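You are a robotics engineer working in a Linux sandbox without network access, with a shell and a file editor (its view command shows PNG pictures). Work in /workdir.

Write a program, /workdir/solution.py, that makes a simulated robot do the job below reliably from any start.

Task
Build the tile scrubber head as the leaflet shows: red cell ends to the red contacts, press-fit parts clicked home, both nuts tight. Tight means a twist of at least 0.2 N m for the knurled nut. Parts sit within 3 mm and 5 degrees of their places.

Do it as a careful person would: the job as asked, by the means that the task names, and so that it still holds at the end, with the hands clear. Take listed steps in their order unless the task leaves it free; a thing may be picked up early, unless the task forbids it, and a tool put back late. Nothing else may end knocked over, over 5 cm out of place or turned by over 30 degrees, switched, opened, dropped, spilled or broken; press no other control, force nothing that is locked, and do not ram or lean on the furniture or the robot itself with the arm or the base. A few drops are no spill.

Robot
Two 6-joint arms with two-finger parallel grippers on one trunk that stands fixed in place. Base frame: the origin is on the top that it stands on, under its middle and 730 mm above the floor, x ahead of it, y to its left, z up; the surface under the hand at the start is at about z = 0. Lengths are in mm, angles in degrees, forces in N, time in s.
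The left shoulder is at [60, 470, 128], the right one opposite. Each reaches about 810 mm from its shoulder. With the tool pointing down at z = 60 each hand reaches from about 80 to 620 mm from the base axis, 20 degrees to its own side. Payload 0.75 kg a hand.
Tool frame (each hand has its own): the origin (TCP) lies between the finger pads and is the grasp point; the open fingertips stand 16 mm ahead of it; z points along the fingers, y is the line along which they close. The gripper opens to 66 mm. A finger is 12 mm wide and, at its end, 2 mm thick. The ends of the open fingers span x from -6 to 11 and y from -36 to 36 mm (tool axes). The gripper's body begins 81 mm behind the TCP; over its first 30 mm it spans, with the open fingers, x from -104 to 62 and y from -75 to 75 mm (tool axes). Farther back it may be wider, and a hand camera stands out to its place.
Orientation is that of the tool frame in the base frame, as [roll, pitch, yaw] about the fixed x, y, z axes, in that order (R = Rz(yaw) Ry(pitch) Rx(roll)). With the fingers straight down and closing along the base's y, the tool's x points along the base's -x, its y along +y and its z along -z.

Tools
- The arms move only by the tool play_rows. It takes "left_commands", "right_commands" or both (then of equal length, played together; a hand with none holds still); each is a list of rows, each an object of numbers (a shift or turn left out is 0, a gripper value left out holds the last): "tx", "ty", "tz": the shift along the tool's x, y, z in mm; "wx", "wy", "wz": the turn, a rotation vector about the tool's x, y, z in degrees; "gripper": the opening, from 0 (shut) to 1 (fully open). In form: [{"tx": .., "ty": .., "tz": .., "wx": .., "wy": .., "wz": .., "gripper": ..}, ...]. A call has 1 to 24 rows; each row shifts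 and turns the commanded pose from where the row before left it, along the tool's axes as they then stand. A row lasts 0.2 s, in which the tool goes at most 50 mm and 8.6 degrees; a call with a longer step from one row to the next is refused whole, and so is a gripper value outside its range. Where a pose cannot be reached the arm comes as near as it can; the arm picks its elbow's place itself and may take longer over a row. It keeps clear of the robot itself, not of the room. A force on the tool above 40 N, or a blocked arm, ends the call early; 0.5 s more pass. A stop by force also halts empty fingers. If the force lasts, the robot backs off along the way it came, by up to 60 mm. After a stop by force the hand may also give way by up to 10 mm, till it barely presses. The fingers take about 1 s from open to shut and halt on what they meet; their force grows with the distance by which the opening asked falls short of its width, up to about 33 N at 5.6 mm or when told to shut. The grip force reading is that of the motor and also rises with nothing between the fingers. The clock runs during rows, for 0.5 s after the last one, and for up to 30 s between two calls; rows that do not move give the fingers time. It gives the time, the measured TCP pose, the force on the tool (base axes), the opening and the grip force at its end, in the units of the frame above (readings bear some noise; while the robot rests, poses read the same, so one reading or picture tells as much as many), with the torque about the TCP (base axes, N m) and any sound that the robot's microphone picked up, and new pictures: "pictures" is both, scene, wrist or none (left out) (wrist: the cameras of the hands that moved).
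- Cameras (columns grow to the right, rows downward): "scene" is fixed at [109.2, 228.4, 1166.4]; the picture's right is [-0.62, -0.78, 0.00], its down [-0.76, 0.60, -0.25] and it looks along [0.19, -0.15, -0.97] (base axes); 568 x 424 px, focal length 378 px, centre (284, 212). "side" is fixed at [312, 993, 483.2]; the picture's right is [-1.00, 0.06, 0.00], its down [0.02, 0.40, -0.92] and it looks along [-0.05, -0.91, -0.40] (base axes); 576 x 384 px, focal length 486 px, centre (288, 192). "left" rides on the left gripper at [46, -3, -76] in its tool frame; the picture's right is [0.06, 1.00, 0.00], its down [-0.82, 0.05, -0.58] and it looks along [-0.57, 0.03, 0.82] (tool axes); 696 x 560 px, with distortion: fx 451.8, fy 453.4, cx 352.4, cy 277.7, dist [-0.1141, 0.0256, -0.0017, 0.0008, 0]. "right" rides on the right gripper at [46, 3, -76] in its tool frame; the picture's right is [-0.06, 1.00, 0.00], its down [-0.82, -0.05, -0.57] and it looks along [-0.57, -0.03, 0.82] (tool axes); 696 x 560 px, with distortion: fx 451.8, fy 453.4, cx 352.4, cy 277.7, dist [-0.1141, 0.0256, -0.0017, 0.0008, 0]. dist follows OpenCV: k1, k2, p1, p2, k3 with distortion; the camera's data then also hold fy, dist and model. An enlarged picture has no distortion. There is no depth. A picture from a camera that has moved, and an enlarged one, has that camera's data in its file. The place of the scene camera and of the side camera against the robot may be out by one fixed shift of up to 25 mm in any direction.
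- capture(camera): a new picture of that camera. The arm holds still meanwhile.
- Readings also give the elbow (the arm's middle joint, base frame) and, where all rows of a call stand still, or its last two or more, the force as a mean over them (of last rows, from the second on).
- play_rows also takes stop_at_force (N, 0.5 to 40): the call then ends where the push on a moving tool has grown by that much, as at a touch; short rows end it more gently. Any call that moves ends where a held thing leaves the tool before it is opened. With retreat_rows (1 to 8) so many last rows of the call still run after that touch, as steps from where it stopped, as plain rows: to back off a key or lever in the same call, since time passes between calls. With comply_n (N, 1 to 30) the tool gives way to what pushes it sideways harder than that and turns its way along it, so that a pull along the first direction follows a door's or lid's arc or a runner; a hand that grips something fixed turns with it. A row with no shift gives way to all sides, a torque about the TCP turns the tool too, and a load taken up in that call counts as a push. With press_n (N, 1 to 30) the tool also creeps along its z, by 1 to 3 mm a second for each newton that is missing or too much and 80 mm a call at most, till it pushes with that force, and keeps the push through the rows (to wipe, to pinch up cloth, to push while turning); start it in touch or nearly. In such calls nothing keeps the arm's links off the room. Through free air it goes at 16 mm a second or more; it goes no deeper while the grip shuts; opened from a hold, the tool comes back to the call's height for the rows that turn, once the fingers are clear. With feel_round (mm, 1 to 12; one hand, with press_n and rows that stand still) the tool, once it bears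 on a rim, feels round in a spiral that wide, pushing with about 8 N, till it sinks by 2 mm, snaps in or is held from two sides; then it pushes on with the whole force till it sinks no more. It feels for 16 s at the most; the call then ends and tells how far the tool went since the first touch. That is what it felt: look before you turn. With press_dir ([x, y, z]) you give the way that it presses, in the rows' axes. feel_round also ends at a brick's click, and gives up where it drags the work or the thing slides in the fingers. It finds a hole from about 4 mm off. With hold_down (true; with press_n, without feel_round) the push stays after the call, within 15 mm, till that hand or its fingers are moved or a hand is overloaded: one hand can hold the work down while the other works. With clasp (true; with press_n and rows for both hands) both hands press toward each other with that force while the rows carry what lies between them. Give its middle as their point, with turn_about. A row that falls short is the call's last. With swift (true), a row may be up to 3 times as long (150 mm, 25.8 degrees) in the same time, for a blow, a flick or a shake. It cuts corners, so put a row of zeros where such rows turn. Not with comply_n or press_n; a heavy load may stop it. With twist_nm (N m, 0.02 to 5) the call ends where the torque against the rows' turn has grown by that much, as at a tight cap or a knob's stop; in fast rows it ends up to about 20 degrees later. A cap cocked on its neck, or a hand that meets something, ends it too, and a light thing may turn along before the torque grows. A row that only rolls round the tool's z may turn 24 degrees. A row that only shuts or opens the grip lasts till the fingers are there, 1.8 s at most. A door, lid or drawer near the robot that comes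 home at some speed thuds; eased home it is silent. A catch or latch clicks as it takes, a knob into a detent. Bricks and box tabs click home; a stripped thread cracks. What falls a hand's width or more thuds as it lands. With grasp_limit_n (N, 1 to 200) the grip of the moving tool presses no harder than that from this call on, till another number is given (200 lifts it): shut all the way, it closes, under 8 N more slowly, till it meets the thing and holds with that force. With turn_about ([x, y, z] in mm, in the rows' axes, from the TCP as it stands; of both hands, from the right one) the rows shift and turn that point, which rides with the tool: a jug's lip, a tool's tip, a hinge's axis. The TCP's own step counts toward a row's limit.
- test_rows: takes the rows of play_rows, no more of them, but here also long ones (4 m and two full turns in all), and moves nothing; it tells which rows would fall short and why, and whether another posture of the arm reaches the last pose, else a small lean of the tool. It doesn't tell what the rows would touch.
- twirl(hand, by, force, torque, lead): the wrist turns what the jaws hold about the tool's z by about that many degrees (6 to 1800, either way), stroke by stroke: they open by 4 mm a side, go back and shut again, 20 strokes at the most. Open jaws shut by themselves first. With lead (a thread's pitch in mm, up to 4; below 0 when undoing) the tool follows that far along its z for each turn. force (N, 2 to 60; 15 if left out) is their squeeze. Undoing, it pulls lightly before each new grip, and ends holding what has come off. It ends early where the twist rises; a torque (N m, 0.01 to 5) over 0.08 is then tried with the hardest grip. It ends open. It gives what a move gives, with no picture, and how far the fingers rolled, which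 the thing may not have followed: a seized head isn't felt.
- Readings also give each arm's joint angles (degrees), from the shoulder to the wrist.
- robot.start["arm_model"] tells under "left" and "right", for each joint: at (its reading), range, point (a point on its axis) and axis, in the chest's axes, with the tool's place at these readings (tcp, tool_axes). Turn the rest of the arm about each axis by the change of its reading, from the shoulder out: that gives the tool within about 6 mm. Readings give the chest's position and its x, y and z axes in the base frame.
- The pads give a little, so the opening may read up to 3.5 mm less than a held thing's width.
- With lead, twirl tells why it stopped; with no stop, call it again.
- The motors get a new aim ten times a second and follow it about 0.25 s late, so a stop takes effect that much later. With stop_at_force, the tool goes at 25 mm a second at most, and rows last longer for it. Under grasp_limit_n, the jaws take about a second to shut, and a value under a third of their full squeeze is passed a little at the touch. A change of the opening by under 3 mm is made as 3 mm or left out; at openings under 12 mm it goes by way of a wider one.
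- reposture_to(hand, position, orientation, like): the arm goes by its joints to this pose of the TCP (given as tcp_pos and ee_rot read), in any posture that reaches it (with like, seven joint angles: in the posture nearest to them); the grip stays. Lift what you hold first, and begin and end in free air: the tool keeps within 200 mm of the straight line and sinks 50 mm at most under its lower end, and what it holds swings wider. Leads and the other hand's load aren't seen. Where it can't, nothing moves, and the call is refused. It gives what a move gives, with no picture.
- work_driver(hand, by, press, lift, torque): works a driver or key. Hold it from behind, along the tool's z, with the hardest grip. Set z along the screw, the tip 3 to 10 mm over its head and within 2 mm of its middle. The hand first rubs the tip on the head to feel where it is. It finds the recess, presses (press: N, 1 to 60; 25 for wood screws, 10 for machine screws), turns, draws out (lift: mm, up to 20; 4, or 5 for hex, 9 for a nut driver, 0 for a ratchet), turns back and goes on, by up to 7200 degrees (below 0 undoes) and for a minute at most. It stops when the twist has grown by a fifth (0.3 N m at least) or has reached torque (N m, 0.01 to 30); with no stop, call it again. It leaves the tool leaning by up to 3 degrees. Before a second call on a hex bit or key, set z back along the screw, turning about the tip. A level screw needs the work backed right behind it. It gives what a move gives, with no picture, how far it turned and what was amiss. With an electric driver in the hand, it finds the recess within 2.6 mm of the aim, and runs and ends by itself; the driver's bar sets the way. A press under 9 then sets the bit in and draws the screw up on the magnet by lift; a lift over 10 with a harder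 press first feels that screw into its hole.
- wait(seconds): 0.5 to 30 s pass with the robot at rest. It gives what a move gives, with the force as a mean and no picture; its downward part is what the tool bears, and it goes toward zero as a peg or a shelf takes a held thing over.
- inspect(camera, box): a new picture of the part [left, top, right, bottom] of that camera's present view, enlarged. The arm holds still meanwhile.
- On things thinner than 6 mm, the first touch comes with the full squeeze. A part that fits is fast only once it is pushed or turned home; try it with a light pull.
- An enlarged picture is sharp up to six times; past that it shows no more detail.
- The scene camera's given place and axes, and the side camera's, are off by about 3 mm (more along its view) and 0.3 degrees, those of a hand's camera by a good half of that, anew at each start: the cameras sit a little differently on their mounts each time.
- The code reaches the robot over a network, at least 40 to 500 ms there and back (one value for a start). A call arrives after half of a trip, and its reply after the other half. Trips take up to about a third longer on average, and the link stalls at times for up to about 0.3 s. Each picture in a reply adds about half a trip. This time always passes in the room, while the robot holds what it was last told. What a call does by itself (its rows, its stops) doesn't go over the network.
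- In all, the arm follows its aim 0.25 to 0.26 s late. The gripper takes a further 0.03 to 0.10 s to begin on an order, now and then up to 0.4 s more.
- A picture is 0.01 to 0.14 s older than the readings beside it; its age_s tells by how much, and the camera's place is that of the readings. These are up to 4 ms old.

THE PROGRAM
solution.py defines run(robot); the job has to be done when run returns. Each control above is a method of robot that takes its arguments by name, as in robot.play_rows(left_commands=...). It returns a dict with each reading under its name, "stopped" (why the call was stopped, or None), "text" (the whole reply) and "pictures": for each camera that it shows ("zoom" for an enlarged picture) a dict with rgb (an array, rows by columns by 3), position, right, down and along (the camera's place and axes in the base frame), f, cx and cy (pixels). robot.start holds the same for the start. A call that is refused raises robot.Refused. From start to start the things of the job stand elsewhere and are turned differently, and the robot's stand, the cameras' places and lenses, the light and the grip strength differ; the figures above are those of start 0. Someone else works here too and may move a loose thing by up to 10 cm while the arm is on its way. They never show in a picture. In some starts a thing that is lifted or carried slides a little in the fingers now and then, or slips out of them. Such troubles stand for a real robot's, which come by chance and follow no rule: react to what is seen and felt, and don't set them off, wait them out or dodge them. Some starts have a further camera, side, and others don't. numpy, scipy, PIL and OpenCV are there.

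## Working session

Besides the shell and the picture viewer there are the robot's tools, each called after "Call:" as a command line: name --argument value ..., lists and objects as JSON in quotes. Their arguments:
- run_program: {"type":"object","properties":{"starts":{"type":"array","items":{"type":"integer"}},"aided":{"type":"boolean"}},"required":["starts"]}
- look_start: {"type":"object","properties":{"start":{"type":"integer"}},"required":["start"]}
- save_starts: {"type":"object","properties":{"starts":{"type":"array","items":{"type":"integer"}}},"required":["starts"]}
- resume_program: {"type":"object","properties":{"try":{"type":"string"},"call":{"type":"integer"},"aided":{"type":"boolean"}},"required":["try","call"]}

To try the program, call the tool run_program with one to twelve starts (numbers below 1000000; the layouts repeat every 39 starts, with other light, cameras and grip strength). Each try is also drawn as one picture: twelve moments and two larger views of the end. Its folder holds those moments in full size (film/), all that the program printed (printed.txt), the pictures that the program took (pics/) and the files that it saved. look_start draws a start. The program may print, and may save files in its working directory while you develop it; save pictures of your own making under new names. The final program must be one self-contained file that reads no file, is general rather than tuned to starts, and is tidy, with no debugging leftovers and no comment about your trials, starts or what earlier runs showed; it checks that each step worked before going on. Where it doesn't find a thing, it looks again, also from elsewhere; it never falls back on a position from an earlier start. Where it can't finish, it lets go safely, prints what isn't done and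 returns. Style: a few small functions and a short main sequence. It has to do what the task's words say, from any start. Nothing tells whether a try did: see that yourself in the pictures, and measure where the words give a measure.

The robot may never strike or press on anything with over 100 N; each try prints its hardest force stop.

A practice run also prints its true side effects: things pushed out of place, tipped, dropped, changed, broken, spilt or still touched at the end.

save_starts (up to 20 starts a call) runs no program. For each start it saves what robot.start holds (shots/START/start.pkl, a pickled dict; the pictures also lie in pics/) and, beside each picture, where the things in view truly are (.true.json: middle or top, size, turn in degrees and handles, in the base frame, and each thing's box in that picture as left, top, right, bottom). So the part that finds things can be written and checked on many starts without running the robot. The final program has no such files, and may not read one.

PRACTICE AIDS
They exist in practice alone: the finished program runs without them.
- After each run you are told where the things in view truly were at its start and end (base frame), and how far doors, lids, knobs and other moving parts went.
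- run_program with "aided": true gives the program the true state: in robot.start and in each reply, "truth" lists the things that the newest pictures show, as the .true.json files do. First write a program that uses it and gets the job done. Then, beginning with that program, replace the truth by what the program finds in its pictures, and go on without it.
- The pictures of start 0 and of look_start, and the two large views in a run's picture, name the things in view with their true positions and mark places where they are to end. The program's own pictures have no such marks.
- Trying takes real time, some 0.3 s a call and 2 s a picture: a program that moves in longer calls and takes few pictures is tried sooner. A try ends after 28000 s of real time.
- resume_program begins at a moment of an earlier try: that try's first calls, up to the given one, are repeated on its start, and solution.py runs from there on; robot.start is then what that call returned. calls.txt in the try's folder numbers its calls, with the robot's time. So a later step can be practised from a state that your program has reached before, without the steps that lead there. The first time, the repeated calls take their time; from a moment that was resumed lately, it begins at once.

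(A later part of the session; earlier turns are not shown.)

```bash
cd /workdir; cat src/f_arm.py
```

```text
# ---------------------------------------------------------------- the arms

OPEN, TIP, PAD = 66.0, 15.6, 3.3  # widest opening; the fingertips' place along the tool's z, and their middle along its x
FULL_GRIP = 200
PARK = np.array([99.0, -17, 106, 0, 91, -90])
LOWEST, HIGHEST = np.array([[-60, -45, 25, -100, 25, -155], [140, 66, 150, 100, 122, 155]])
LAGS = np.array([[-0.2, -2.5, -0.75, -0.2, -0.27, -0.22], [0.2, -0.25, 0.05, 0.2, 0.27, 0.22]])  # aim less joint, falling and rising
TRUST = np.array([0.25, 0.5, 0.15, 0.25, 0.25, 0.25])  # share of a joint's miss that is put down to its lag
STROKE = np.array([0.25, 0.7, 1.0, 0.5, 0.5, 0.5])  # degrees of travel after which it trails evenly
SPRING = np.array([6.0, 5.4, 5.0, 1.5, 1.0, 0.5])  # N m for each degree
LASTING = np.array([1, 1, 1, 3, 3, 3, 15, 15, 4.0])  # spread of the errors in the joints' zeros and the stand's place
PASSING = np.array([0.1, 0.15, 0.15, 0.25, 0.25, 0.25])  # spread of the joint errors that change with the posture
FINGER_SECTIONS = np.array([(TIP, -1.7, 8.5, 1.2), (-42, -13, 21, 21), (-45, -20, 27, 23), (-52, -24, 29, 24), (-76, -20, 20, 24)])


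class Setback(Exception):
    """A step went wrong in a way that a fresh try may mend."""


def finger_shape(side):
    shape, sections = Shape(), [box((x0, x1), (0, side * thick), [z]) for z, x0, x1, thick in FINGER_SECTIONS]
    return shape.solid(sections[0] + sections[1]).solid(sum(sections[1:], []))


def fingertips(width):
    """The outline of both fingertips as the hand's camera sees it."""
    shape = Shape(1.0).solid(box((0, 1), (0, 1), (-101, -100)))
    for side in (-1, 1):
        near, far = (8.54, side * width / 2, TIP), (-1.66, side * width / 2, TIP)
        shape.line(near, far, weight=2).line(far, (-7.7, far[1], -20)).line(near, (16.33, near[1] + side * 13.2, -20))
    return shape


def lattice(spacing, *spans):
    """Points on the surface of a box."""
    points = np.array(box(*(np.linspace(low, high, math.ceil((high - low) / spacing) + 1) for low, high in spans)))
    return points[(np.isclose(points, points.min(axis=0)) | np.isclose(points, points.max(axis=0))).any(axis=1)]


def finger_points():
    """Points round both shut fingers."""
    rims = []
    for z in (TIP, 12, 8, 4, 0, -5, -10, -16, -22, -28, -35, -45, -52, -64):
        x0, x1, thick = (np.interp(-z, -FINGER_SECTIONS[:, 0], column) for column in FINGER_SECTIONS.T[1:])
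        rim = lattice(5 if z > -25 else 9, (x0, x1), (0.01, thick))
        rims += [np.c_[rim * (1, side), np.full(len(rim), z)] for side in (-1, 1)]
    return np.vstack(rims).astype(np.float32)


FINGERS, FINGER_POINTS = [finger_shape(-1), finger_shape(1)], finger_points()
BODY_POINTS = np.vstack([lattice(14, (-33, 33), (-76, 76), (-102, -74)), lattice(14, (38, 62), (-22, 22), (-96, -73)),
                         lattice(21, (-120, -60), (-37, 37), (-138, -93)),
                         *(circle(38, z, (0, 0), 10) for z in range(-240, -110, 25))]).astype(np.float32)


def headroom(terrain, tools, points, opening=0.0):
    """The least height over the terrain of points that ride with the tool; the opening spreads them along its y."""
    tools = tools.astype(np.float32)
    spread = np.sign(points[:, 1]) * np.asarray(opening, np.float32)[..., None] / 2
    return terrain.clearance(points @ tools[..., :3, :3].swapaxes(-1, -2) + tools[..., None, :3, 3]
                             + spread[..., None] * tools[..., None, :3, 1])


def burden(joints):
    """How the arm's reach scales each joint's lag."""
    reach = math.sin(math.radians(joints[1] + 11)) + math.sin(math.radians(joints[1] + joints[2]))
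    return np.array([1, 0.25 + 0.42 * reach, 1, 1, 1, 1])


def row_between(start, end):
    local = inv(start) @ end
    return dict(zip(("tx", "ty", "tz", "wx", "wy", "wz"), np.r_[local[:3, 3], turn_of(local)].round(5).tolist()))


def eased(count):
    return (1 - np.cos(np.linspace(0, math.pi, count + 1)[1:, None])) / 2


class Arm:
    """One arm: where its tool truly is, as pictures have shown, and how to aim its soft joints."""

    def __init__(self, robot, hand):
        self.robot, self.hand, self.side = robot, hand, SIDE[hand]
        self.origin = np.zeros(3)
        self.errors, self.spread = np.zeros(15), np.diag(np.r_[LASTING, PASSING] ** 2)
        self.joints = inverse(hand, self.read_pose(robot.start))
        self.aim, self.lags = self.joints, LAGS.copy()
        self.load = self.hold = self.source = None
        self.astray, self.sounds = True, ""
        self.take(robot.start)
        self.mount = self.true_mount(robot.start["pictures"][hand])

    def read_pose(self, reply):
        return frame(reply[f"{self.hand}_tcp_pos"], Rotation.from_euler("xyz", reply[f"{self.hand}_ee_rot"], degrees=True).as_matrix())

    def take(self, reply):
        joints = inverse(self.hand, self.read_pose(reply))
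        kept = np.r_[np.ones(9), np.full(6, 0.9 * math.exp(-norm(joints - self.joints) / 20))]
        self.errors = self.errors * kept
        self.spread = self.spread * np.outer(kept, kept) + np.diag((1 - kept ** 2) * np.r_[LASTING, PASSING] ** 2)
        self.reply, self.joints, self.width = reply, joints, reply[f"{self.hand}_gripper_width"]
        self.sounds += str(reply.get("heard") or "")

    @property
    def clicked(self):
        """Whether something has clicked home, and not come out again, since the sounds were last cleared."""
        return self.sounds.rfind("snap") > self.sounds.rfind("pop")

    def true_mount(self, picture):
        """The camera's pose in the tool's frame, set right by the fingertips in its picture."""
        view, tips = View(picture, inv(self.read_pose(self.reply)) @ camera_pose(picture)), fingertips(self.width)
        starts = [frame(view.pose[:3, :3] @ [*shift / view.scale_at(UP * TIP), depth])
                  for _, shift in best_shifts(view, tips, np.eye(4), 30, 2, 4) for depth in (-3, 0, 3)]
        fit = max((refine(view, tips, start, np.eye(4), firmness(1.7, 0.15), (8, 6, 4, 3, 2)) for start in starts), key=lambda f: f.score)
        return inv(fit.pose) @ view.pose if fit.score > 0.5 else view.pose

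    # -- where the tool is

    def tool(self, joints=None):
        """The tool's true pose in the world at these joint readings, or at the present ones."""
        joints = (self.joints if joints is None else joints) + self.errors[:6] + self.errors[9:]
        return shifted(forward(self.hand, joints)[0], self.errors[6:9] - self.origin)

    def solve(self, poses):
        """The joint readings at which the tool truly has these poses."""
        return inverse(self.hand, frame(self.origin - self.errors[6:9]) @ poses) - self.errors[:6] - self.errors[9:]

    def levers(self, point):
        """How each of the errors moves a point that rides with the tool."""
        joints = jacobian(self.hand, self.joints + self.errors[:6], point + self.origin - self.errors[6:9])
        return np.hstack([joints, np.eye(6, 3), joints])

    def doubt(self, pose):
        """Covariance of where a thing that truly has this pose appears to the hand's camera."""
        levers = self.levers(pose[:3, 3])
        return levers @ self.spread @ levers.T

    def learn(self, fit, pose, spread):
        """Takes in a fit of a thing whose pose is known to within spread; gives the thing's likeliest pose."""
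        levers, total = self.levers(pose[:3, 3]), self.doubt(pose) + spread
        pose = nudged(pose, spread @ np.linalg.solve(total, gap(pose, fit.pose)))
        gain, seen = self.spread @ levers.T @ np.linalg.inv(self.doubt(pose)), inv(self.tool()) @ fit.pose
        for _ in range(3):
            self.errors = self.errors + gain @ gap(self.tool() @ seen, pose)
        shrink = np.linalg.solve(fit.information @ total + np.eye(6), fit.information)
        self.spread = self.spread - self.spread @ levers.T @ shrink @ levers @ self.spread
        return pose

    def fingers(self):
        """The fingers, as screens for a view."""
        return [(shape, self.tool() @ frame((0, side * self.width / 2, 0)), 1.2) for shape, side in zip(FINGERS, (-1, 1))]

    # -- moving

    def play(self, aims, opening=None, at=0, look=False, **options):
        """Sends the aim through these joint angles, setting the opening at one of them; with look, it ends in a picture."""
        rows, pose = [], forward(self.hand, self.aim)[0]
        for number, aim in enumerate([*aims, *aims[-1:] * look]):
            start, step = pose, gap(pose, forward(self.hand, aim)[0])
            count = int(max(norm(step[:3]) / 49, norm(step[3:]) / 8.4)) + 1
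            for index in range(count):
                last, pose = pose, nudged(start, step * (index + 1) / count)
                rows.append(row_between(last, pose))
            if opening is not None and number == at:
                rows[-count]["gripper"] = float(np.clip(opening / OPEN, 0, 1))
        for first in range(0, len(rows), 24):
            self.send(rows[first:first + 24], look and first + 24 >= len(rows), **options)
        self.aim = aims[-1]

    def send(self, rows, look, **options):
        """Plays rows. After a stop the aim is known only roughly, and the arm counts as astray."""
        self.take(self.robot.play_rows(**{f"{self.hand}_commands": rows}, pictures="wrist" if look else "none", **options))
        stop = self.reply["stopped"] or ""
        if stop:
            self.aim, self.astray = self.joints, True
        if self.load and (self.width < 2.5 or "left the tool" in stop):
            self.load, stop = None, "the part slipped out of the fingers"
        if stop and "torque grew" not in stop:
            raise Setback(stop)

    def reposture(self, joints):
        """Goes to these joint angles through free air, and so sets the aim afresh."""
        pose = forward(self.hand, joints)[0]
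        self.take(self.robot.reposture_to(hand=self.hand, position=pose[:3, 3].tolist(), like=np.insert(joints, 2, 0).tolist(),
                                          orientation=Rotation.from_matrix(pose[:3, :3]).as_euler("xyz", degrees=True).tolist()))
        self.aim, self.astray = joints, False

    def lag(self, joints, way):
        """How far the aim has to lead joints that turn these ways (1, -1, or 0 at rest) against friction and weight."""
        return (self.lags[0] * (1 - way) + self.lags[1] * (1 + way)) / 2 * burden(joints)

    def lead(self, path, lead, push=0.0):
        """The aims that draw the joints along a path, from the lead that they have, with a downward push (N); and the last ways."""
        aims, last, way = [], self.joints, np.zeros(6)
        bearing = -math.degrees(1e-3) * self.levers(apply(self.tool(), (0, 0, TIP)))[2, :6] / SPRING
        for joints in path:
            way = np.where(np.abs(joints - last) > 0.01, np.sign(joints - last), way)
            wanted = self.lag(joints, way) + push * bearing
            if np.abs(wanted - lead).max() > 0.9:
                aims.append(last + lead + 0.8 * (wanted - lead))
            aims.append(joints + wanted)
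            last, lead = joints, wanted
        return aims, way

    def follow(self, path, opening=None, push=0.0, free=True, look=False):
        """Leads the joints along a path; in free air, where they end tells of their lags."""
        aims, way = self.lead(path, self.aim - self.joints, push)
        self.play(aims, opening, look=look)
        if free and not self.astray:
            miss = np.array([way < 0, way > 0]) * TRUST * np.clip(path[-1] - self.joints, -1, 1) / burden(self.joints)
            self.lags = LAGS + np.clip(0.96 * (self.lags - LAGS) + miss, -0.7, 0.7)

    def line(self, goal, stride):
        """The joint path of a straight move of the tool, with at most stride millimetres a row."""
        start = self.tool()
        step = gap(start, goal)
        shares = eased(max(2, math.ceil(1.5 * max(norm(step[:3]) / stride, norm(step[3:]) / 7))))
        return self.solve(np.array([nudged(start, step * share) for share in shares]))

    def stroke(self, goal, point=(0, 0, TIP), lean=1.3, look=False):
        """Brings a point of the tool down on its place in a nearby pose. The elbow moves in jerks: it stays if the tool may lean so far."""
        end, weights = self.solve(goal), np.array([20, 20, 20, 1, 1, 1])[:, None]
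        levers = jacobian(self.hand, end + self.errors[:6], apply(goal, point) + self.origin - self.errors[6:9])
        others = np.linalg.lstsq(np.delete(weights * levers, 2, axis=1), -(weights * levers)[:, 2], rcond=None)[0]
        sparing = np.insert(others, 2, 1) * (self.joints - end)[2]
        if norm(levers[3:] @ sparing) < lean:
            end = end + sparing
        change = end - self.joints
        stroke = np.sign(change) * STROKE * (np.abs(change) > 0.12 * STROKE)
        stroke[1] = STROKE[1]
        end = np.where(stroke == 0, self.joints, end)
        way_there = np.linspace(self.joints, end - stroke, math.ceil(np.abs(change).max() / 2) + 1)[1:]
        self.follow([*way_there, end - 0.6 * stroke, end - 0.2 * stroke, end], look=look)

    def settle(self, goal, within, look=False):
        """Makes up to three strokes, till the fingertips are that near (along x, y, z) to where a nearby pose has them."""
        for _ in range(3):
            if norm(apply(goal - self.tool(), (0, 0, TIP)) / within) > 1:
                self.stroke(goal, look=look)

    def raised(self, joints, height):
        """These joint angles, with the tool that much higher by a turn of the shoulder alone."""
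        return joints + np.eye(6)[1] * height / jacobian(self.hand, joints, forward(self.hand, joints)[0][:3, 3])[2, 1]

    def rising(self, joints, height):
        """The joint path of a lift: straight up, or by the shoulder alone where the arm would stretch too far."""
        heights = height * eased(max(2, math.ceil(height / 6)))
        path = self.solve(np.array([shifted(self.tool(joints), rise * UP) for rise in heights]))
        return path if path[-1, 2] > 32 else self.raised(joints, heights)

    def dip(self, depth, push, look=True):
        """Lowers the tool by the shoulder alone, with a push (N) on top."""
        self.follow(np.linspace(self.joints, self.raised(self.joints, -depth), math.ceil(depth / 2) + 2)[1:], push=push, free=False, look=look)

    def let_go(self, opening, rise):
        """Takes all push off the joints, opens the fingers that far, lifts the hand and looks."""
        rest = self.lag(self.joints, 0)
        lift, _ = self.lead(self.rising(self.joints, rise), rest)
        self.load = None if opening is not None else self.load
        self.play([(self.aim + self.joints + rest) / 2, self.joints + rest, self.joints + rest, *lift], opening, at=2, look=True, grasp_limit_n=FULL_GRIP)

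    def set_fingers(self, opening):
        self.play([self.aim], opening)

    def roll(self, joints, opening, angle, pace, pivot=0.0, look=False, **options):
        """Aims at these joint angles, bar the last, sets the fingers and rolls about the z through (pivot, 0) at pace degrees a row."""
        count = int(abs(angle) / pace - 1e-6) + 1
        start = forward(self.hand, np.r_[(joints + self.lag(joints, 0))[:5], self.aim[5]])[0]
        step = frame((pivot, 0, 0), rz(angle / count)) @ frame((-pivot, 0, 0))
        rows = [row_between(forward(self.hand, self.aim)[0], start), {"gripper": opening / OPEN}, *[row_between(np.eye(4), step)] * count]
        self.aim = inverse(self.hand, start @ np.linalg.matrix_power(step, count))
        self.send(rows + [{"wz": 0.0}] * look, look, **options)

    def picture(self):
        """The hand's picture from the last move, or else a new one."""
        if self.hand not in (self.reply.get("pictures") or {}):
            self.send([{"tz": 0.0}], True)
        return self.reply["pictures"][self.hand]

    def margin(self, terrain, tools, opening):
        """The least height over the terrain of the hand and its load, at each of these tool poses."""
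        heights = [headroom(terrain, tools, FINGER_POINTS, opening), headroom(terrain, tools, BODY_POINTS)]
        if self.load:
            heights.append(headroom(terrain, tools, apply(self.hold, self.load.kind.skin).astype(np.float32)))
        return np.min(heights, axis=0)

    def way_up(self, terrain, joints, opening):
        """Joint path from a pose straight up till the hand and its load are in the clear."""
        rise = min(6 - float(self.margin(terrain, self.tool(joints), opening)), 120)
        return [joints, *self.rising(joints, rise)] if rise > 0 else [joints]

    def travel(self, terrain, goal, opening=None, look=True):
        """Goes up, over and down to these joint angles, well clear of the terrain."""
        width = max(self.width, opening or 0)
        up, down = self.way_up(terrain, self.joints, self.width), self.way_up(terrain, goal, width)[::-1]
        options = []
        for lift in (0, 3, 6, 10, 15, 21, 28, 36):
            corners = [up[-1], *(end - np.eye(6)[1] * np.clip(end[1] - PARK[1], 0, lift) for end in (up[-1], down[0])), down[0]]
            path = self.paced(corners, 0.3)
            tools = np.array([self.tool(joints) for joints in path])
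            room = np.minimum(self.margin(terrain, tools, width), self.margin(BLANKET, tools, width)).clip(-80)
            wanted = [room[end] + 0.3 * norm(tools[:, :3, 3] - tools[end, :3, 3]) + 0.3 * norm(path - path[end]) for end in (0, -1)]
            options.append(((np.minimum(np.minimum(*wanted), 22) - room).max(), corners))
            if options[-1][0] < 1.5:
                break
        over = min(options, key=lambda option: option[0])[1]
        rise, fall = (list(self.paced(leg, 0.3)) if len(leg) > 1 else [] for leg in (up, down))
        if rise and opening is not None:
            self.follow(rise, free=False)
        self.follow([*rise * (opening is None), *self.paced(over, 0.97), *fall, goal], opening, look=look)

    def paced(self, corners, pace):
        """The rows of a joint path, at that share of the top speed, with an eased start and end."""
        dense = np.vstack([corners[0], *(np.linspace(a, b, int(norm(b - a) / 6) + 2)[1:] for a, b in zip(corners, corners[1:]))])
        tools = [forward(self.hand, joints)[0] for joints in dense]
        steps = np.array([gap(a, b) for a, b in zip(tools, tools[1:])])
        rows = np.r_[0, np.cumsum(np.maximum(norm(steps[:, :3]) / 45, norm(steps[:, 3:]) / 8.2) / pace + 1e-6)]
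        speeds = np.minimum(np.arange(1, math.ceil(rows[-1]) + 3) / 2.5, 1)
        times = np.cumsum(np.minimum(speeds, speeds[::-1]))
        return np.column_stack([np.interp(times * rows[-1] / times[-1], rows, column) for column in dense.T])


BLANKET = Terrain([])
BLANKET.heights[:] = 40.0
```

```bash
cd /workdir; cat src/h_bench.py; cat src/z_main.py
```

```text
# ---------------------------------------------------------------- the bench: what is where

def blocks(*boxes):
    shape = Shape()
    for corners in boxes:
        shape.solid(corners)
    return shape


BOARD = blocks(box((-160, 168.5), (-449, 449), (TABLE, 0)), *(box((k * 74, k * 85), (-103, 103), (0, 10)) for k in (-1, 1)),
               *(box((-58, 58), (k * 121, k * 131), (0, 10)) for k in (-1, 1)),
               *(box((-134, -110), (k * 60 - 34, k * 60 + 34), (0, 4.1)) for k in (-1, 1)))
BOARD.line((-150, 449.5, 0), (160, 449.5, 0)).line((-150, -449.5, 0), (160, -449.5, 0))
LEAFLET = blocks(box((168, 360), (-222, 222), [TABLE]) + box((253, 360), (-222, 222), [133]) + box([360], (-222, 222), [320]))
CLOTH = box((185, 360), (335, 530), (TABLE, 8))
FENCES = blocks(CLOTH, box((285, 360), (-700, 700), (TABLE, 900)), box((-520, 360), (-700, -603), (TABLE, 900)))
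SURROUNDS = blocks(CLOTH, box((215, 330), (-700, 700), (TABLE, 0)), box((-400, 330), (-700, -598), (TABLE, 0)),
                   box((-400, 330), (602, 700), (TABLE - 1, TABLE)))
BOARD_POINTS = np.array(box(range(-150, 160, 20), range(-440, 450, 20), [0.0]))
BENCH_POINTS = np.array(box(range(-310, 211, 20), range(-600, 601, 20), [5.0]))
KIN = [[PLATE], [RING], [DISC], [LOCK], [DRIVE], [CELL], [IDLER], [MODULE], [MOTOR], [NUT, FUSE, PINION]]  # alike in colour
OUTLOOKS = np.array([(0, 0, 0), (-100, 520, 0), (80, 500, 0), (90, 260, 0), (-150, 260, 0), (-200, 0, 0), (120, -20, 0), (-150, -260, 0),
                     (90, -260, 0), (80, -480, 0), (-100, -500, 0)], float)
STILL = np.zeros((6, 6))
SEEN = 0.42  # the share of its edges from which on a part counts as seen


def variance(shift, angle):
    return np.linalg.inv(firmness(shift, angle))


class Part:
    def __init__(self, kind, pose):
        self.kind, self.pose = kind, pose

    @property
    def middle(self):
        return apply(self.pose, self.kind.middle)

    @property
    def in_housing(self):
        return (np.abs(self.middle[:2]) < (73, 120)).all()


def pieces(parts):
    return [(part.kind.rough, part.pose) for part in parts]


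def realigned(view, pose, shift):
    """The pose, swung about the camera till it has moved by that many pixels."""
    eye, swing = view.pose[:3, 3], turn(np.degrees(view.pose[:3, :3] @ [-shift[1], shift[0], 0] / view.focal[0]))
    return frame(eye + swing @ (pose[:3, 3] - eye), swing @ pose[:3, :3])


def enlarged(robot, scene, points, fineness=1.4):
    """One picture of the part of the scene around these points, pieced together from enlargements."""
    zoom = min(6.0, fineness / scene.scale_at(points.mean(axis=0)))
    pixels = np.clip(scene.pixels(points), 0, scene.size - 1)
    low, high, tile = np.floor(pixels.min(axis=0)), pixels.max(axis=0) + 1, np.floor(scene.size / zoom)
    canvas = np.zeros((*np.ceil((high - low) * zoom).astype(int)[::-1], 3), np.uint8)
    centre = (scene.centre + 0.5 - low) * zoom
    for cell in np.unique((pixels - low) // (tile - 2), axis=0):
        corner = np.minimum(low + cell * (tile - 2), scene.size - tile)
        piece = robot.inspect(camera="scene", box=[*map(int, corner), *map(int, corner + tile)])["pictures"]["zoom"]
        k = zoom * scene.focal[0] / piece["f"]
        shift = centre - k * np.array([piece["cx"], piece["cy"]]) + 0.5 * (k - 1)
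        cv2.warpAffine(piece["rgb"], np.c_[k * np.eye(2), shift], canvas.shape[1::-1], canvas, borderMode=cv2.BORDER_TRANSPARENT)
    return dict(rgb=canvas, f=zoom * scene.focal[0], cx=centre[0], cy=centre[1])


def rough_housing(scene):
    """The housing's place in the base frame: where its teal rim covers the least red."""
    places = np.array(box(range(220, 580, 5), range(-300, 300, 5), [-TABLE]))
    rim = np.array(box((-71, 71), range(-110, 111, 20), [RIM]) + box(range(-60, 61, 20), (-118, 118), [RIM]))
    return frame(places[sum(scene.tones_at(places + point)[:, 1] for point in rim).argmin()])


def leaflet_place(view):
    """Where the leaflet stands behind the board: the lightest stretch of its width."""
    places = np.arange(-450, 451, 5)
    lightness = view.tones_at(np.array([[(x, y, 0) for x in range(174, 200)] for y in places]))[..., 0].max(axis=1)
    return frame((0, places[42 + np.convolve(lightness, np.ones(85), "valid").argmax()], 0))


def red_ends(view):
    """For each cell holder, the side (along y) of its red contact."""
    contacts = np.array([[[(x + dx, y + end * 35.2, DECK + 16.6) for dx in range(-5, 6)] for end in (-1, 1)] for x, y in CRADLES])
    return 2 * view.tones_at(contacts)[..., 1].mean(axis=2).argmax(axis=1) - 1


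def identify(view, kinds, wanted, floor, around, ignored, phantoms):
    """Those of the wanted parts (kinds alike in colour) that a view shows; a look that proved false before counts for less."""
    spots, on_table = [], lambda point: -310 < point[0] < 210 and abs(point[1]) < 600
    for kind in filter(wanted.count, kinds):
        for fit in locate(view, kind, floor, on_table, around, ignored, len(wanted) + 3):
            middle = apply(fit.pose, kind.middle)
            fit.merit -= 0.3 * (fit.score < SEEN) + 0.4 * sum(part.kind is kind and norm(part.middle - middle) < 25 for part in phantoms)
            spot = next((spot for place, spot in spots if norm(place[:2] - middle[:2]) < 1.2 * min(kind.radius, 45)), None)
            if spot is None:
                spots.append((middle, {kind: fit}))
            else:
                spot.setdefault(kind, fit)
    merits = np.array([[spot[kind].merit if kind in spot else 0 for _, spot in spots] for kind in wanted])
    pairs = zip(*linear_sum_assignment(np.maximum(merits, 0.7), maximize=True))
    return [Part(wanted[row], spots[column][1][wanted[row]].pose) for row, column in pairs if merits[row, column] > 0.7]


def heading_to(arm, point):
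    """The turn about the vertical that points from the arm's shoulder to a point."""
    return rz(math.degrees(math.atan2(*(point + arm.origin - shoulder(arm.hand))[1::-1])))


class Bench:
    """The arms, the housing with what is fitted to it, and the loose parts."""

    def __init__(self, robot):
        self.robot, self.arms = robot, [Arm(robot, hand) for hand in SIDE]
        self.seats, self.loose, self.phantoms, self.tones = [], [], [], {}
        self.busy = self.origin = self.leaflet = self.scene = self.scene_pose = self.first_tones = None
        self.last_setback = np.zeros(3)

    @property
    def fitted(self):
        return [seat.part for seat in self.seats if seat.part]

    def assembly(self, without=None):
        return Group([(HOUSING, np.eye(4)), *((part.kind.core, part.pose) for part in self.fitted if part is not without)])

    def floor(self, parts=None):
        """What a loose part can lie on, or all that is fixed together with these parts."""
        parts = [part for part in self.loose if part.kind is PLATE] if parts is None else parts
        return Terrain([(BOARD, np.eye(4)), *self.assembly().pieces, *pieces(parts)])

    def grounds(self, without=None):
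        """For each arm, all that it has to clear."""
        common = Terrain([(FENCES, np.eye(4)), self.leaflet], self.floor([part for part in self.loose if part is not without]))
        grounds = {}
        for arm in self.arms:
            at = shoulder(arm.hand)[:2]
            robot = Shape().turned([(42, 0, 0), (42, 900, 0)]).turned([(100, 0, 0), (100, 22, 0), (70, 22, 0), (70, 175, 0)], at)
            robot.solid(box((-200, 100), (arm.side * 110, arm.side * 700), (0, 600)))
            grounds[arm] = Ground(Terrain([(robot, frame(-self.origin))], common))
        return grounds

    def use(self, arm):
        """Parks the other arm, or both. A stop upsets the aims of both arms, so after one both start afresh from there."""
        astray = any(each.astray for each in self.arms)
        if self.busy and (astray or self.busy is not arm):
            self.busy.travel(self.grounds()[self.busy].roomy, PARK, look=False)
        for each in self.arms * astray:
            each.reposture(PARK)
        self.busy = arm

    # -- the scene camera

    def scene_view(self, points):
        return View(enlarged(self.robot, self.scene, points), self.scene_pose, board=self.tones.get("scene"))

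    def find_housing(self):
        """Sets the world's origin at the housing and lists its seats; gives a view of the whole bench."""
        picture = self.robot.capture(camera="scene")["pictures"]["scene"]
        self.scene_pose = inv(rough_housing(View(picture))) @ camera_pose(picture)
        self.scene = View(picture, self.scene_pose)
        view = self.scene_view(BENCH_POINTS)
        starts = [frame(view.on_plane(view.pixels(np.zeros(3)) + shift, 0)[0]) for _, shift in best_shifts(view, HOUSING, np.eye(4), 60, 3, 3)]
        stiffness = firmness(25, (0.3, 0.3, 3))
        fit = max((refine(view, HOUSING, start, start, stiffness, (6, 4, 3, 2, 2, 2)) for start in starts), key=lambda fit: fit.score)
        if fit.score < 0.35:
            raise Setback("the housing is not to be seen")
        both = Group([(HOUSING, np.eye(4)), (BOARD, np.eye(4))])
        self.scene_pose = view.pose = inv(refine(view, both, fit.pose, fit.pose, stiffness, (12, 8, 6, 4, 3, 2, 2)).pose) @ view.pose
        self.origin = np.r_[(camera_pose(picture) @ inv(view.pose))[:2, 3], -TABLE]
        for arm in self.arms:
            arm.origin = self.origin
        self.first_tones, view.board = view.coarse(), self.tones.setdefault("scene", view.commonest_tone(BOARD_POINTS))
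        self.leaflet, self.seats = (LEAFLET, leaflet_place(view)), leaflet_steps(red_ends(view))
        return view

    def survey(self):
        """Parks the arms and finds anew all loose parts, but for those known to lie in the housing."""
        self.use(None)
        view, place = self.scene_view(BENCH_POINTS) if self.seats else self.find_housing(), np.eye(4)
        fit = refine(view, self.assembly(), place, place, firmness((1.5, 1.5, 0.1), (0.02, 0.02, 0.5)), (4, 3, 2, 2))
        if fit.score > 0.35:
            self.scene_pose = view.pose = inv(fit.pose) @ view.pose
        stand = Shape().turned([(125, 0, 0), (125, 70, 0)])
        stands = [(stand, frame(shoulder(hand) * (1, 1, 0) - self.origin)) for hand in SIDE]
        changed = cv2.resize(cv2.dilate(np.uint8(norm(view.coarse() - self.first_tones) > 0.25), np.ones((3, 3))), view.size) > 0
        self.loose = [part for part in self.loose if part.in_housing]
        self.spot_parts(view, KIN, 10 * UP, view.covered([*stands, (SURROUNDS, place), self.leaflet]) | view.covered([(HOUSING, place)]) & ~changed)

    def watch(self, arm):
        """Learns where the arm truly is from its load in the scene camera's picture, which tells little of heights."""
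        kind, pose = arm.load.kind, arm.tool() @ arm.hold
        view = self.scene_view(apply(pose, 1.15 * kind.corners))
        view.screens = [(Shape().turned([(50, -400, 0), (50, 0, 0)]), arm.tool(), 0)]
        stiffness = np.linalg.inv(arm.doubt(pose) + variance(0.3, 0.2)) + firmness((99, 99, 0.05), (0.05, 0.05, 99))
        starts = [pose, *(realigned(view, pose, shift) for _, shift in best_shifts(view, kind.shape, pose, 12, 2, 2))]
        fit = max((refine(view, kind.shape, start, pose, stiffness, (5, 3, 2, 2)) for start in starts), key=lambda fit: fit.evidence)
        if fit.score < 0.25:
            raise Setback("the scene camera does not show the part in the hand")
        arm.learn(Fit(pose, information=fit.information), fit.pose, STILL)

    def missing(self, kinds):
        have = collections.Counter(part.kind for part in self.loose + self.fitted)
        return list((collections.Counter(seat.kind for seat in self.seats if seat.kind in kinds) - have).elements())

    def spot_parts(self, view, groups, around, ignored):
        """Adds those missing parts of these groups that the view shows outside the ignored pixels."""
        for kinds in filter(self.missing, groups):
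            floor, tray = self.floor(), PLATE.rough if "grey" in kinds[0].colours else BUSHES
            taken = view.covered((tray if part.kind is PLATE else part.kind.rough, part.pose) for part in self.loose + self.fitted)
            for part in identify(view, kinds, self.missing(kinds), floor, around, ignored | taken, self.phantoms):
                flat = resting(part.kind, part.pose, floor)
                if flat is None:
                    part.pose = grounded(view, part.kind, part.pose[None], floor)[0]
                else:
                    flat, level = posed(part.kind, part.middle, flat[None, :3, :3]), apply(flat, part.kind.corners)[:, 2].min()
                    part.pose = grounded(view, part.kind, flat, level=level)[0]
                self.loose.append(part)

    # -- the hands' cameras

    def hand_view(self, arm):
        view = View(arm.picture(), arm.tool() @ arm.mount, arm.fingers(), self.tones.get(arm.hand))
        if arm.load:
            view.screens.append((arm.load.kind.rough, arm.tool() @ arm.hold, 2.5))
        return view

    def register(self, arm, view, without=None):
        """Learns where the arm truly is from the assembly in its picture; False if that is not to be seen."""
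        assembly, place = self.assembly(without), np.eye(4)
        stiffness = np.linalg.inv(arm.doubt(place))
        fit = refine(view, assembly, place, place, stiffness, (10, 6, 4, 3, 2))
        for reach, yaws in [(24, [0]), (72, [0])] + [(140, range(-12, 13, 3))] * (arm.hand not in self.tones):
            if fit.score < 0.55:
                places = [(score, realigned(view, turned, shift)) for turned in (frame(rotation=rz(yaw)) for yaw in yaws)
                          for score, shift in best_shifts(view, assembly, turned, reach, 4, 3)]
                starts = [pose for _, pose in sorted(places, key=lambda place: -place[0])[:2 + len(yaws)]]
                fits = [refine(view, assembly, start, place, stiffness, (16, 12, 8, 8, 5, 3, 2)) for start in starts]
                fit = max([fit, *fits], key=lambda fit: fit.evidence - 3 * gap(place, fit.pose) @ stiffness @ gap(place, fit.pose))
        if fit.score < 0.4 or fit.evidence < 15:
            return False
        before = arm.tool()
        arm.learn(fit, place, STILL)
        view.move(arm.tool() @ inv(before))
        return True

    def calibrate(self, arm):
        """Shows the housing to a hand's camera from several sides."""
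        self.use(arm)
        ground, seen = self.grounds()[arm], 0
        for x, y, tilt, lean, spin in ((-50, 70, 15, 0, 0), (-10, 60, 15, 20, 70), (-50, 40, 15, -20, -70), (-70, 90, 10, 0, 20)):
            point = np.array([x, -arm.side * y, 170])
            arm.travel(ground.roomy, arm.solve(frame(point, heading_to(arm, point) @ rx(lean) @ ry(180 - tilt) @ rz(spin))), OPEN)
            view = self.hand_view(arm)
            if self.register(arm, view):
                self.tones.setdefault(arm.hand, view.commonest_tone(BOARD_POINTS))
                seen += 1
            if seen == 3:
                return
        if not seen:
            raise Setback(f"the {arm.hand} hand does not see the housing")

    def overlook(self, point, distance):
        """Points a hand's camera at a place from that far above, or as near to it as a hand can get; gives the arm."""
        options = []
        for (arm, ground), share in itertools.product(self.grounds().items(), (1, 0.8, 0.5)):
            cameras = [frame(share * point, heading_to(arm, share * point) @ ry(180 - tilt) @ rz(90)) for tilt in range(-10, 50, 5)]
            tools = np.array(cameras) @ frame(-distance * UP) @ inv(arm.mount)
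            costs = posture_costs(arm, tools) + 5 * tools[:, 2, :3] @ arm.mount[:3, 2] + 99 * (arm.margin(ground.roomy, tools, OPEN) < 20)
            options.append((costs.min() + (arm is not self.busy) + 60 * (1 - share), arm, ground, tools[costs.argmin()]))
        cost, arm, ground, tool = min(options, key=lambda option: option[0])
        if cost > 70:
            raise Setback("no hand can look at the place")
        self.use(arm)
        arm.travel(ground.roomy, arm.solve(tool), OPEN)
        return arm

    def find(self, kind):
        """Sees to it that the loose parts of this kind are known, if need be by looking all over the bench."""
        kinds = next(kinds for kinds in KIN if kind in kinds)
        if self.busy and (kind is PLATE or self.missing([kind])):
            self.survey()
        for point in [self.last_setback, *OUTLOOKS]:
            if self.missing([kind]):
                view = self.hand_view(self.overlook(point, 280))
                self.loose = [part for part in self.loose if not (part.kind in kinds and view.shows(part.middle[None], 110)[0])]
                self.spot_parts(view, [kinds], apply(view.pose, 280 * UP), False)
        if not any(part.kind is kind for part in self.loose):
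            raise Setback("the part is nowhere to be seen")

    def sight(self, arm, part, thorough):
        """Measures a loose part anew with a hand's camera; False if it is not there."""
        kind, view = part.kind, self.hand_view(arm)
        others = [other for other in self.loose if other is not part]
        floor, like = self.floor([other for other in others if other.kind is PLATE]), view.likeness(kind.colours)
        if part.in_housing:
            self.register(arm, view)
            view.screens.append((self.assembly(), np.eye(4), -0.3))
        fits = [track(view, kind, like, part.pose[None], 12 if thorough else 6, firmness(3, 3))]
        best = lambda: max(fits, key=lambda fit: fit.merit + (fit.score > SEEN))
        if thorough:
            fits.append(recognise(view, kind, like, part.middle, floor))
        if thorough and best().score < 0.55:
            fits.append(recognise(view, kind, like, part.middle, floor, track))
        if thorough and best().score < SEEN:
            kindred = [other for other in others + self.fitted if any(kind in kinds and other.kind in kinds for kinds in KIN)]
            fits += locate(view, kind, floor, lambda point: norm(point - part.middle) < 130, part.middle, view.covered(pieces(kindred)))
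        if best().score < SEEN:
            return False
        part.pose = best().pose
        flat = None if part.in_housing else resting(kind, part.pose, floor)
        if flat is not None:
            spread = variance((10, 10, 0.4), (0.3, 0.3, 10))
            part.pose = arm.learn(refine(view, kind.shape, part.pose, flat, np.linalg.inv(arm.doubt(flat) + spread), (3, 2)), flat, spread)
        return True
# ---------------------------------------------------------------- the job

def fit_part(bench, seat):
    """Does one step of the leaflet."""
    inside = bench.missing([seat.kind]) or any(part.kind is seat.kind and part.in_housing for part in bench.loose)
    if seat.tries and inside and not seat.part and not (bench.busy and bench.busy.load):
        confirm(bench, bench.overlook(seat.pose[:3, 3] + seat.depth * UP, 190), seat)
    if not seat.part:
        bring(bench, seat)
    if seat.kind is NUT:
        screw_down(bench, seat)


def recover(bench, keep):
    """After a setback, lifts the busy hand clear. Unless it is to keep a part that it holds, it lets go and the bench is looked over anew."""
    arm = bench.busy
    if arm:
        bench.last_setback = arm.tool()[:3, 3] * (1, 1, 0)
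        lift(arm) if arm.load else arm.let_go(arm.width + 8, 45)
        bench.use(arm)
        if arm.load and keep:
            return
        if arm.load:
            put_back(bench, arm)
    bench.survey()


def withdraw(bench):
    """Parks both arms, with nothing in their hands."""
    if bench.busy and bench.busy.load:
        recover(bench, keep=False)
    bench.use(None)


def persist(bench, step, *details, tries=6):
    """Does a step, and after a setback tries it again; False if it never works."""
    for attempt in range(tries):
        try:
            if attempt:
                recover(bench, keep=attempt % 2)
            step(bench, *details)
            return True
        except (Setback, bench.robot.Refused, ValueError, IndexError, cv2.error) as trouble:
            print(f"Setback: {trouble}")
    return False


def run(robot):
    bench = Bench(robot)
    ready = persist(bench, Bench.survey) and all(persist(bench, Bench.calibrate, arm) for arm in bench.arms)
    undone = list(itertools.dropwhile(lambda seat: ready and persist(bench, fit_part, seat), bench.seats))
    persist(bench, withdraw)
    if undone or not ready:
        print("Not done:", ", ".join(seat.kind.name for seat in undone) or "the whole job")
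    else:
        print("All parts are fitted and both nuts are tight.")
```

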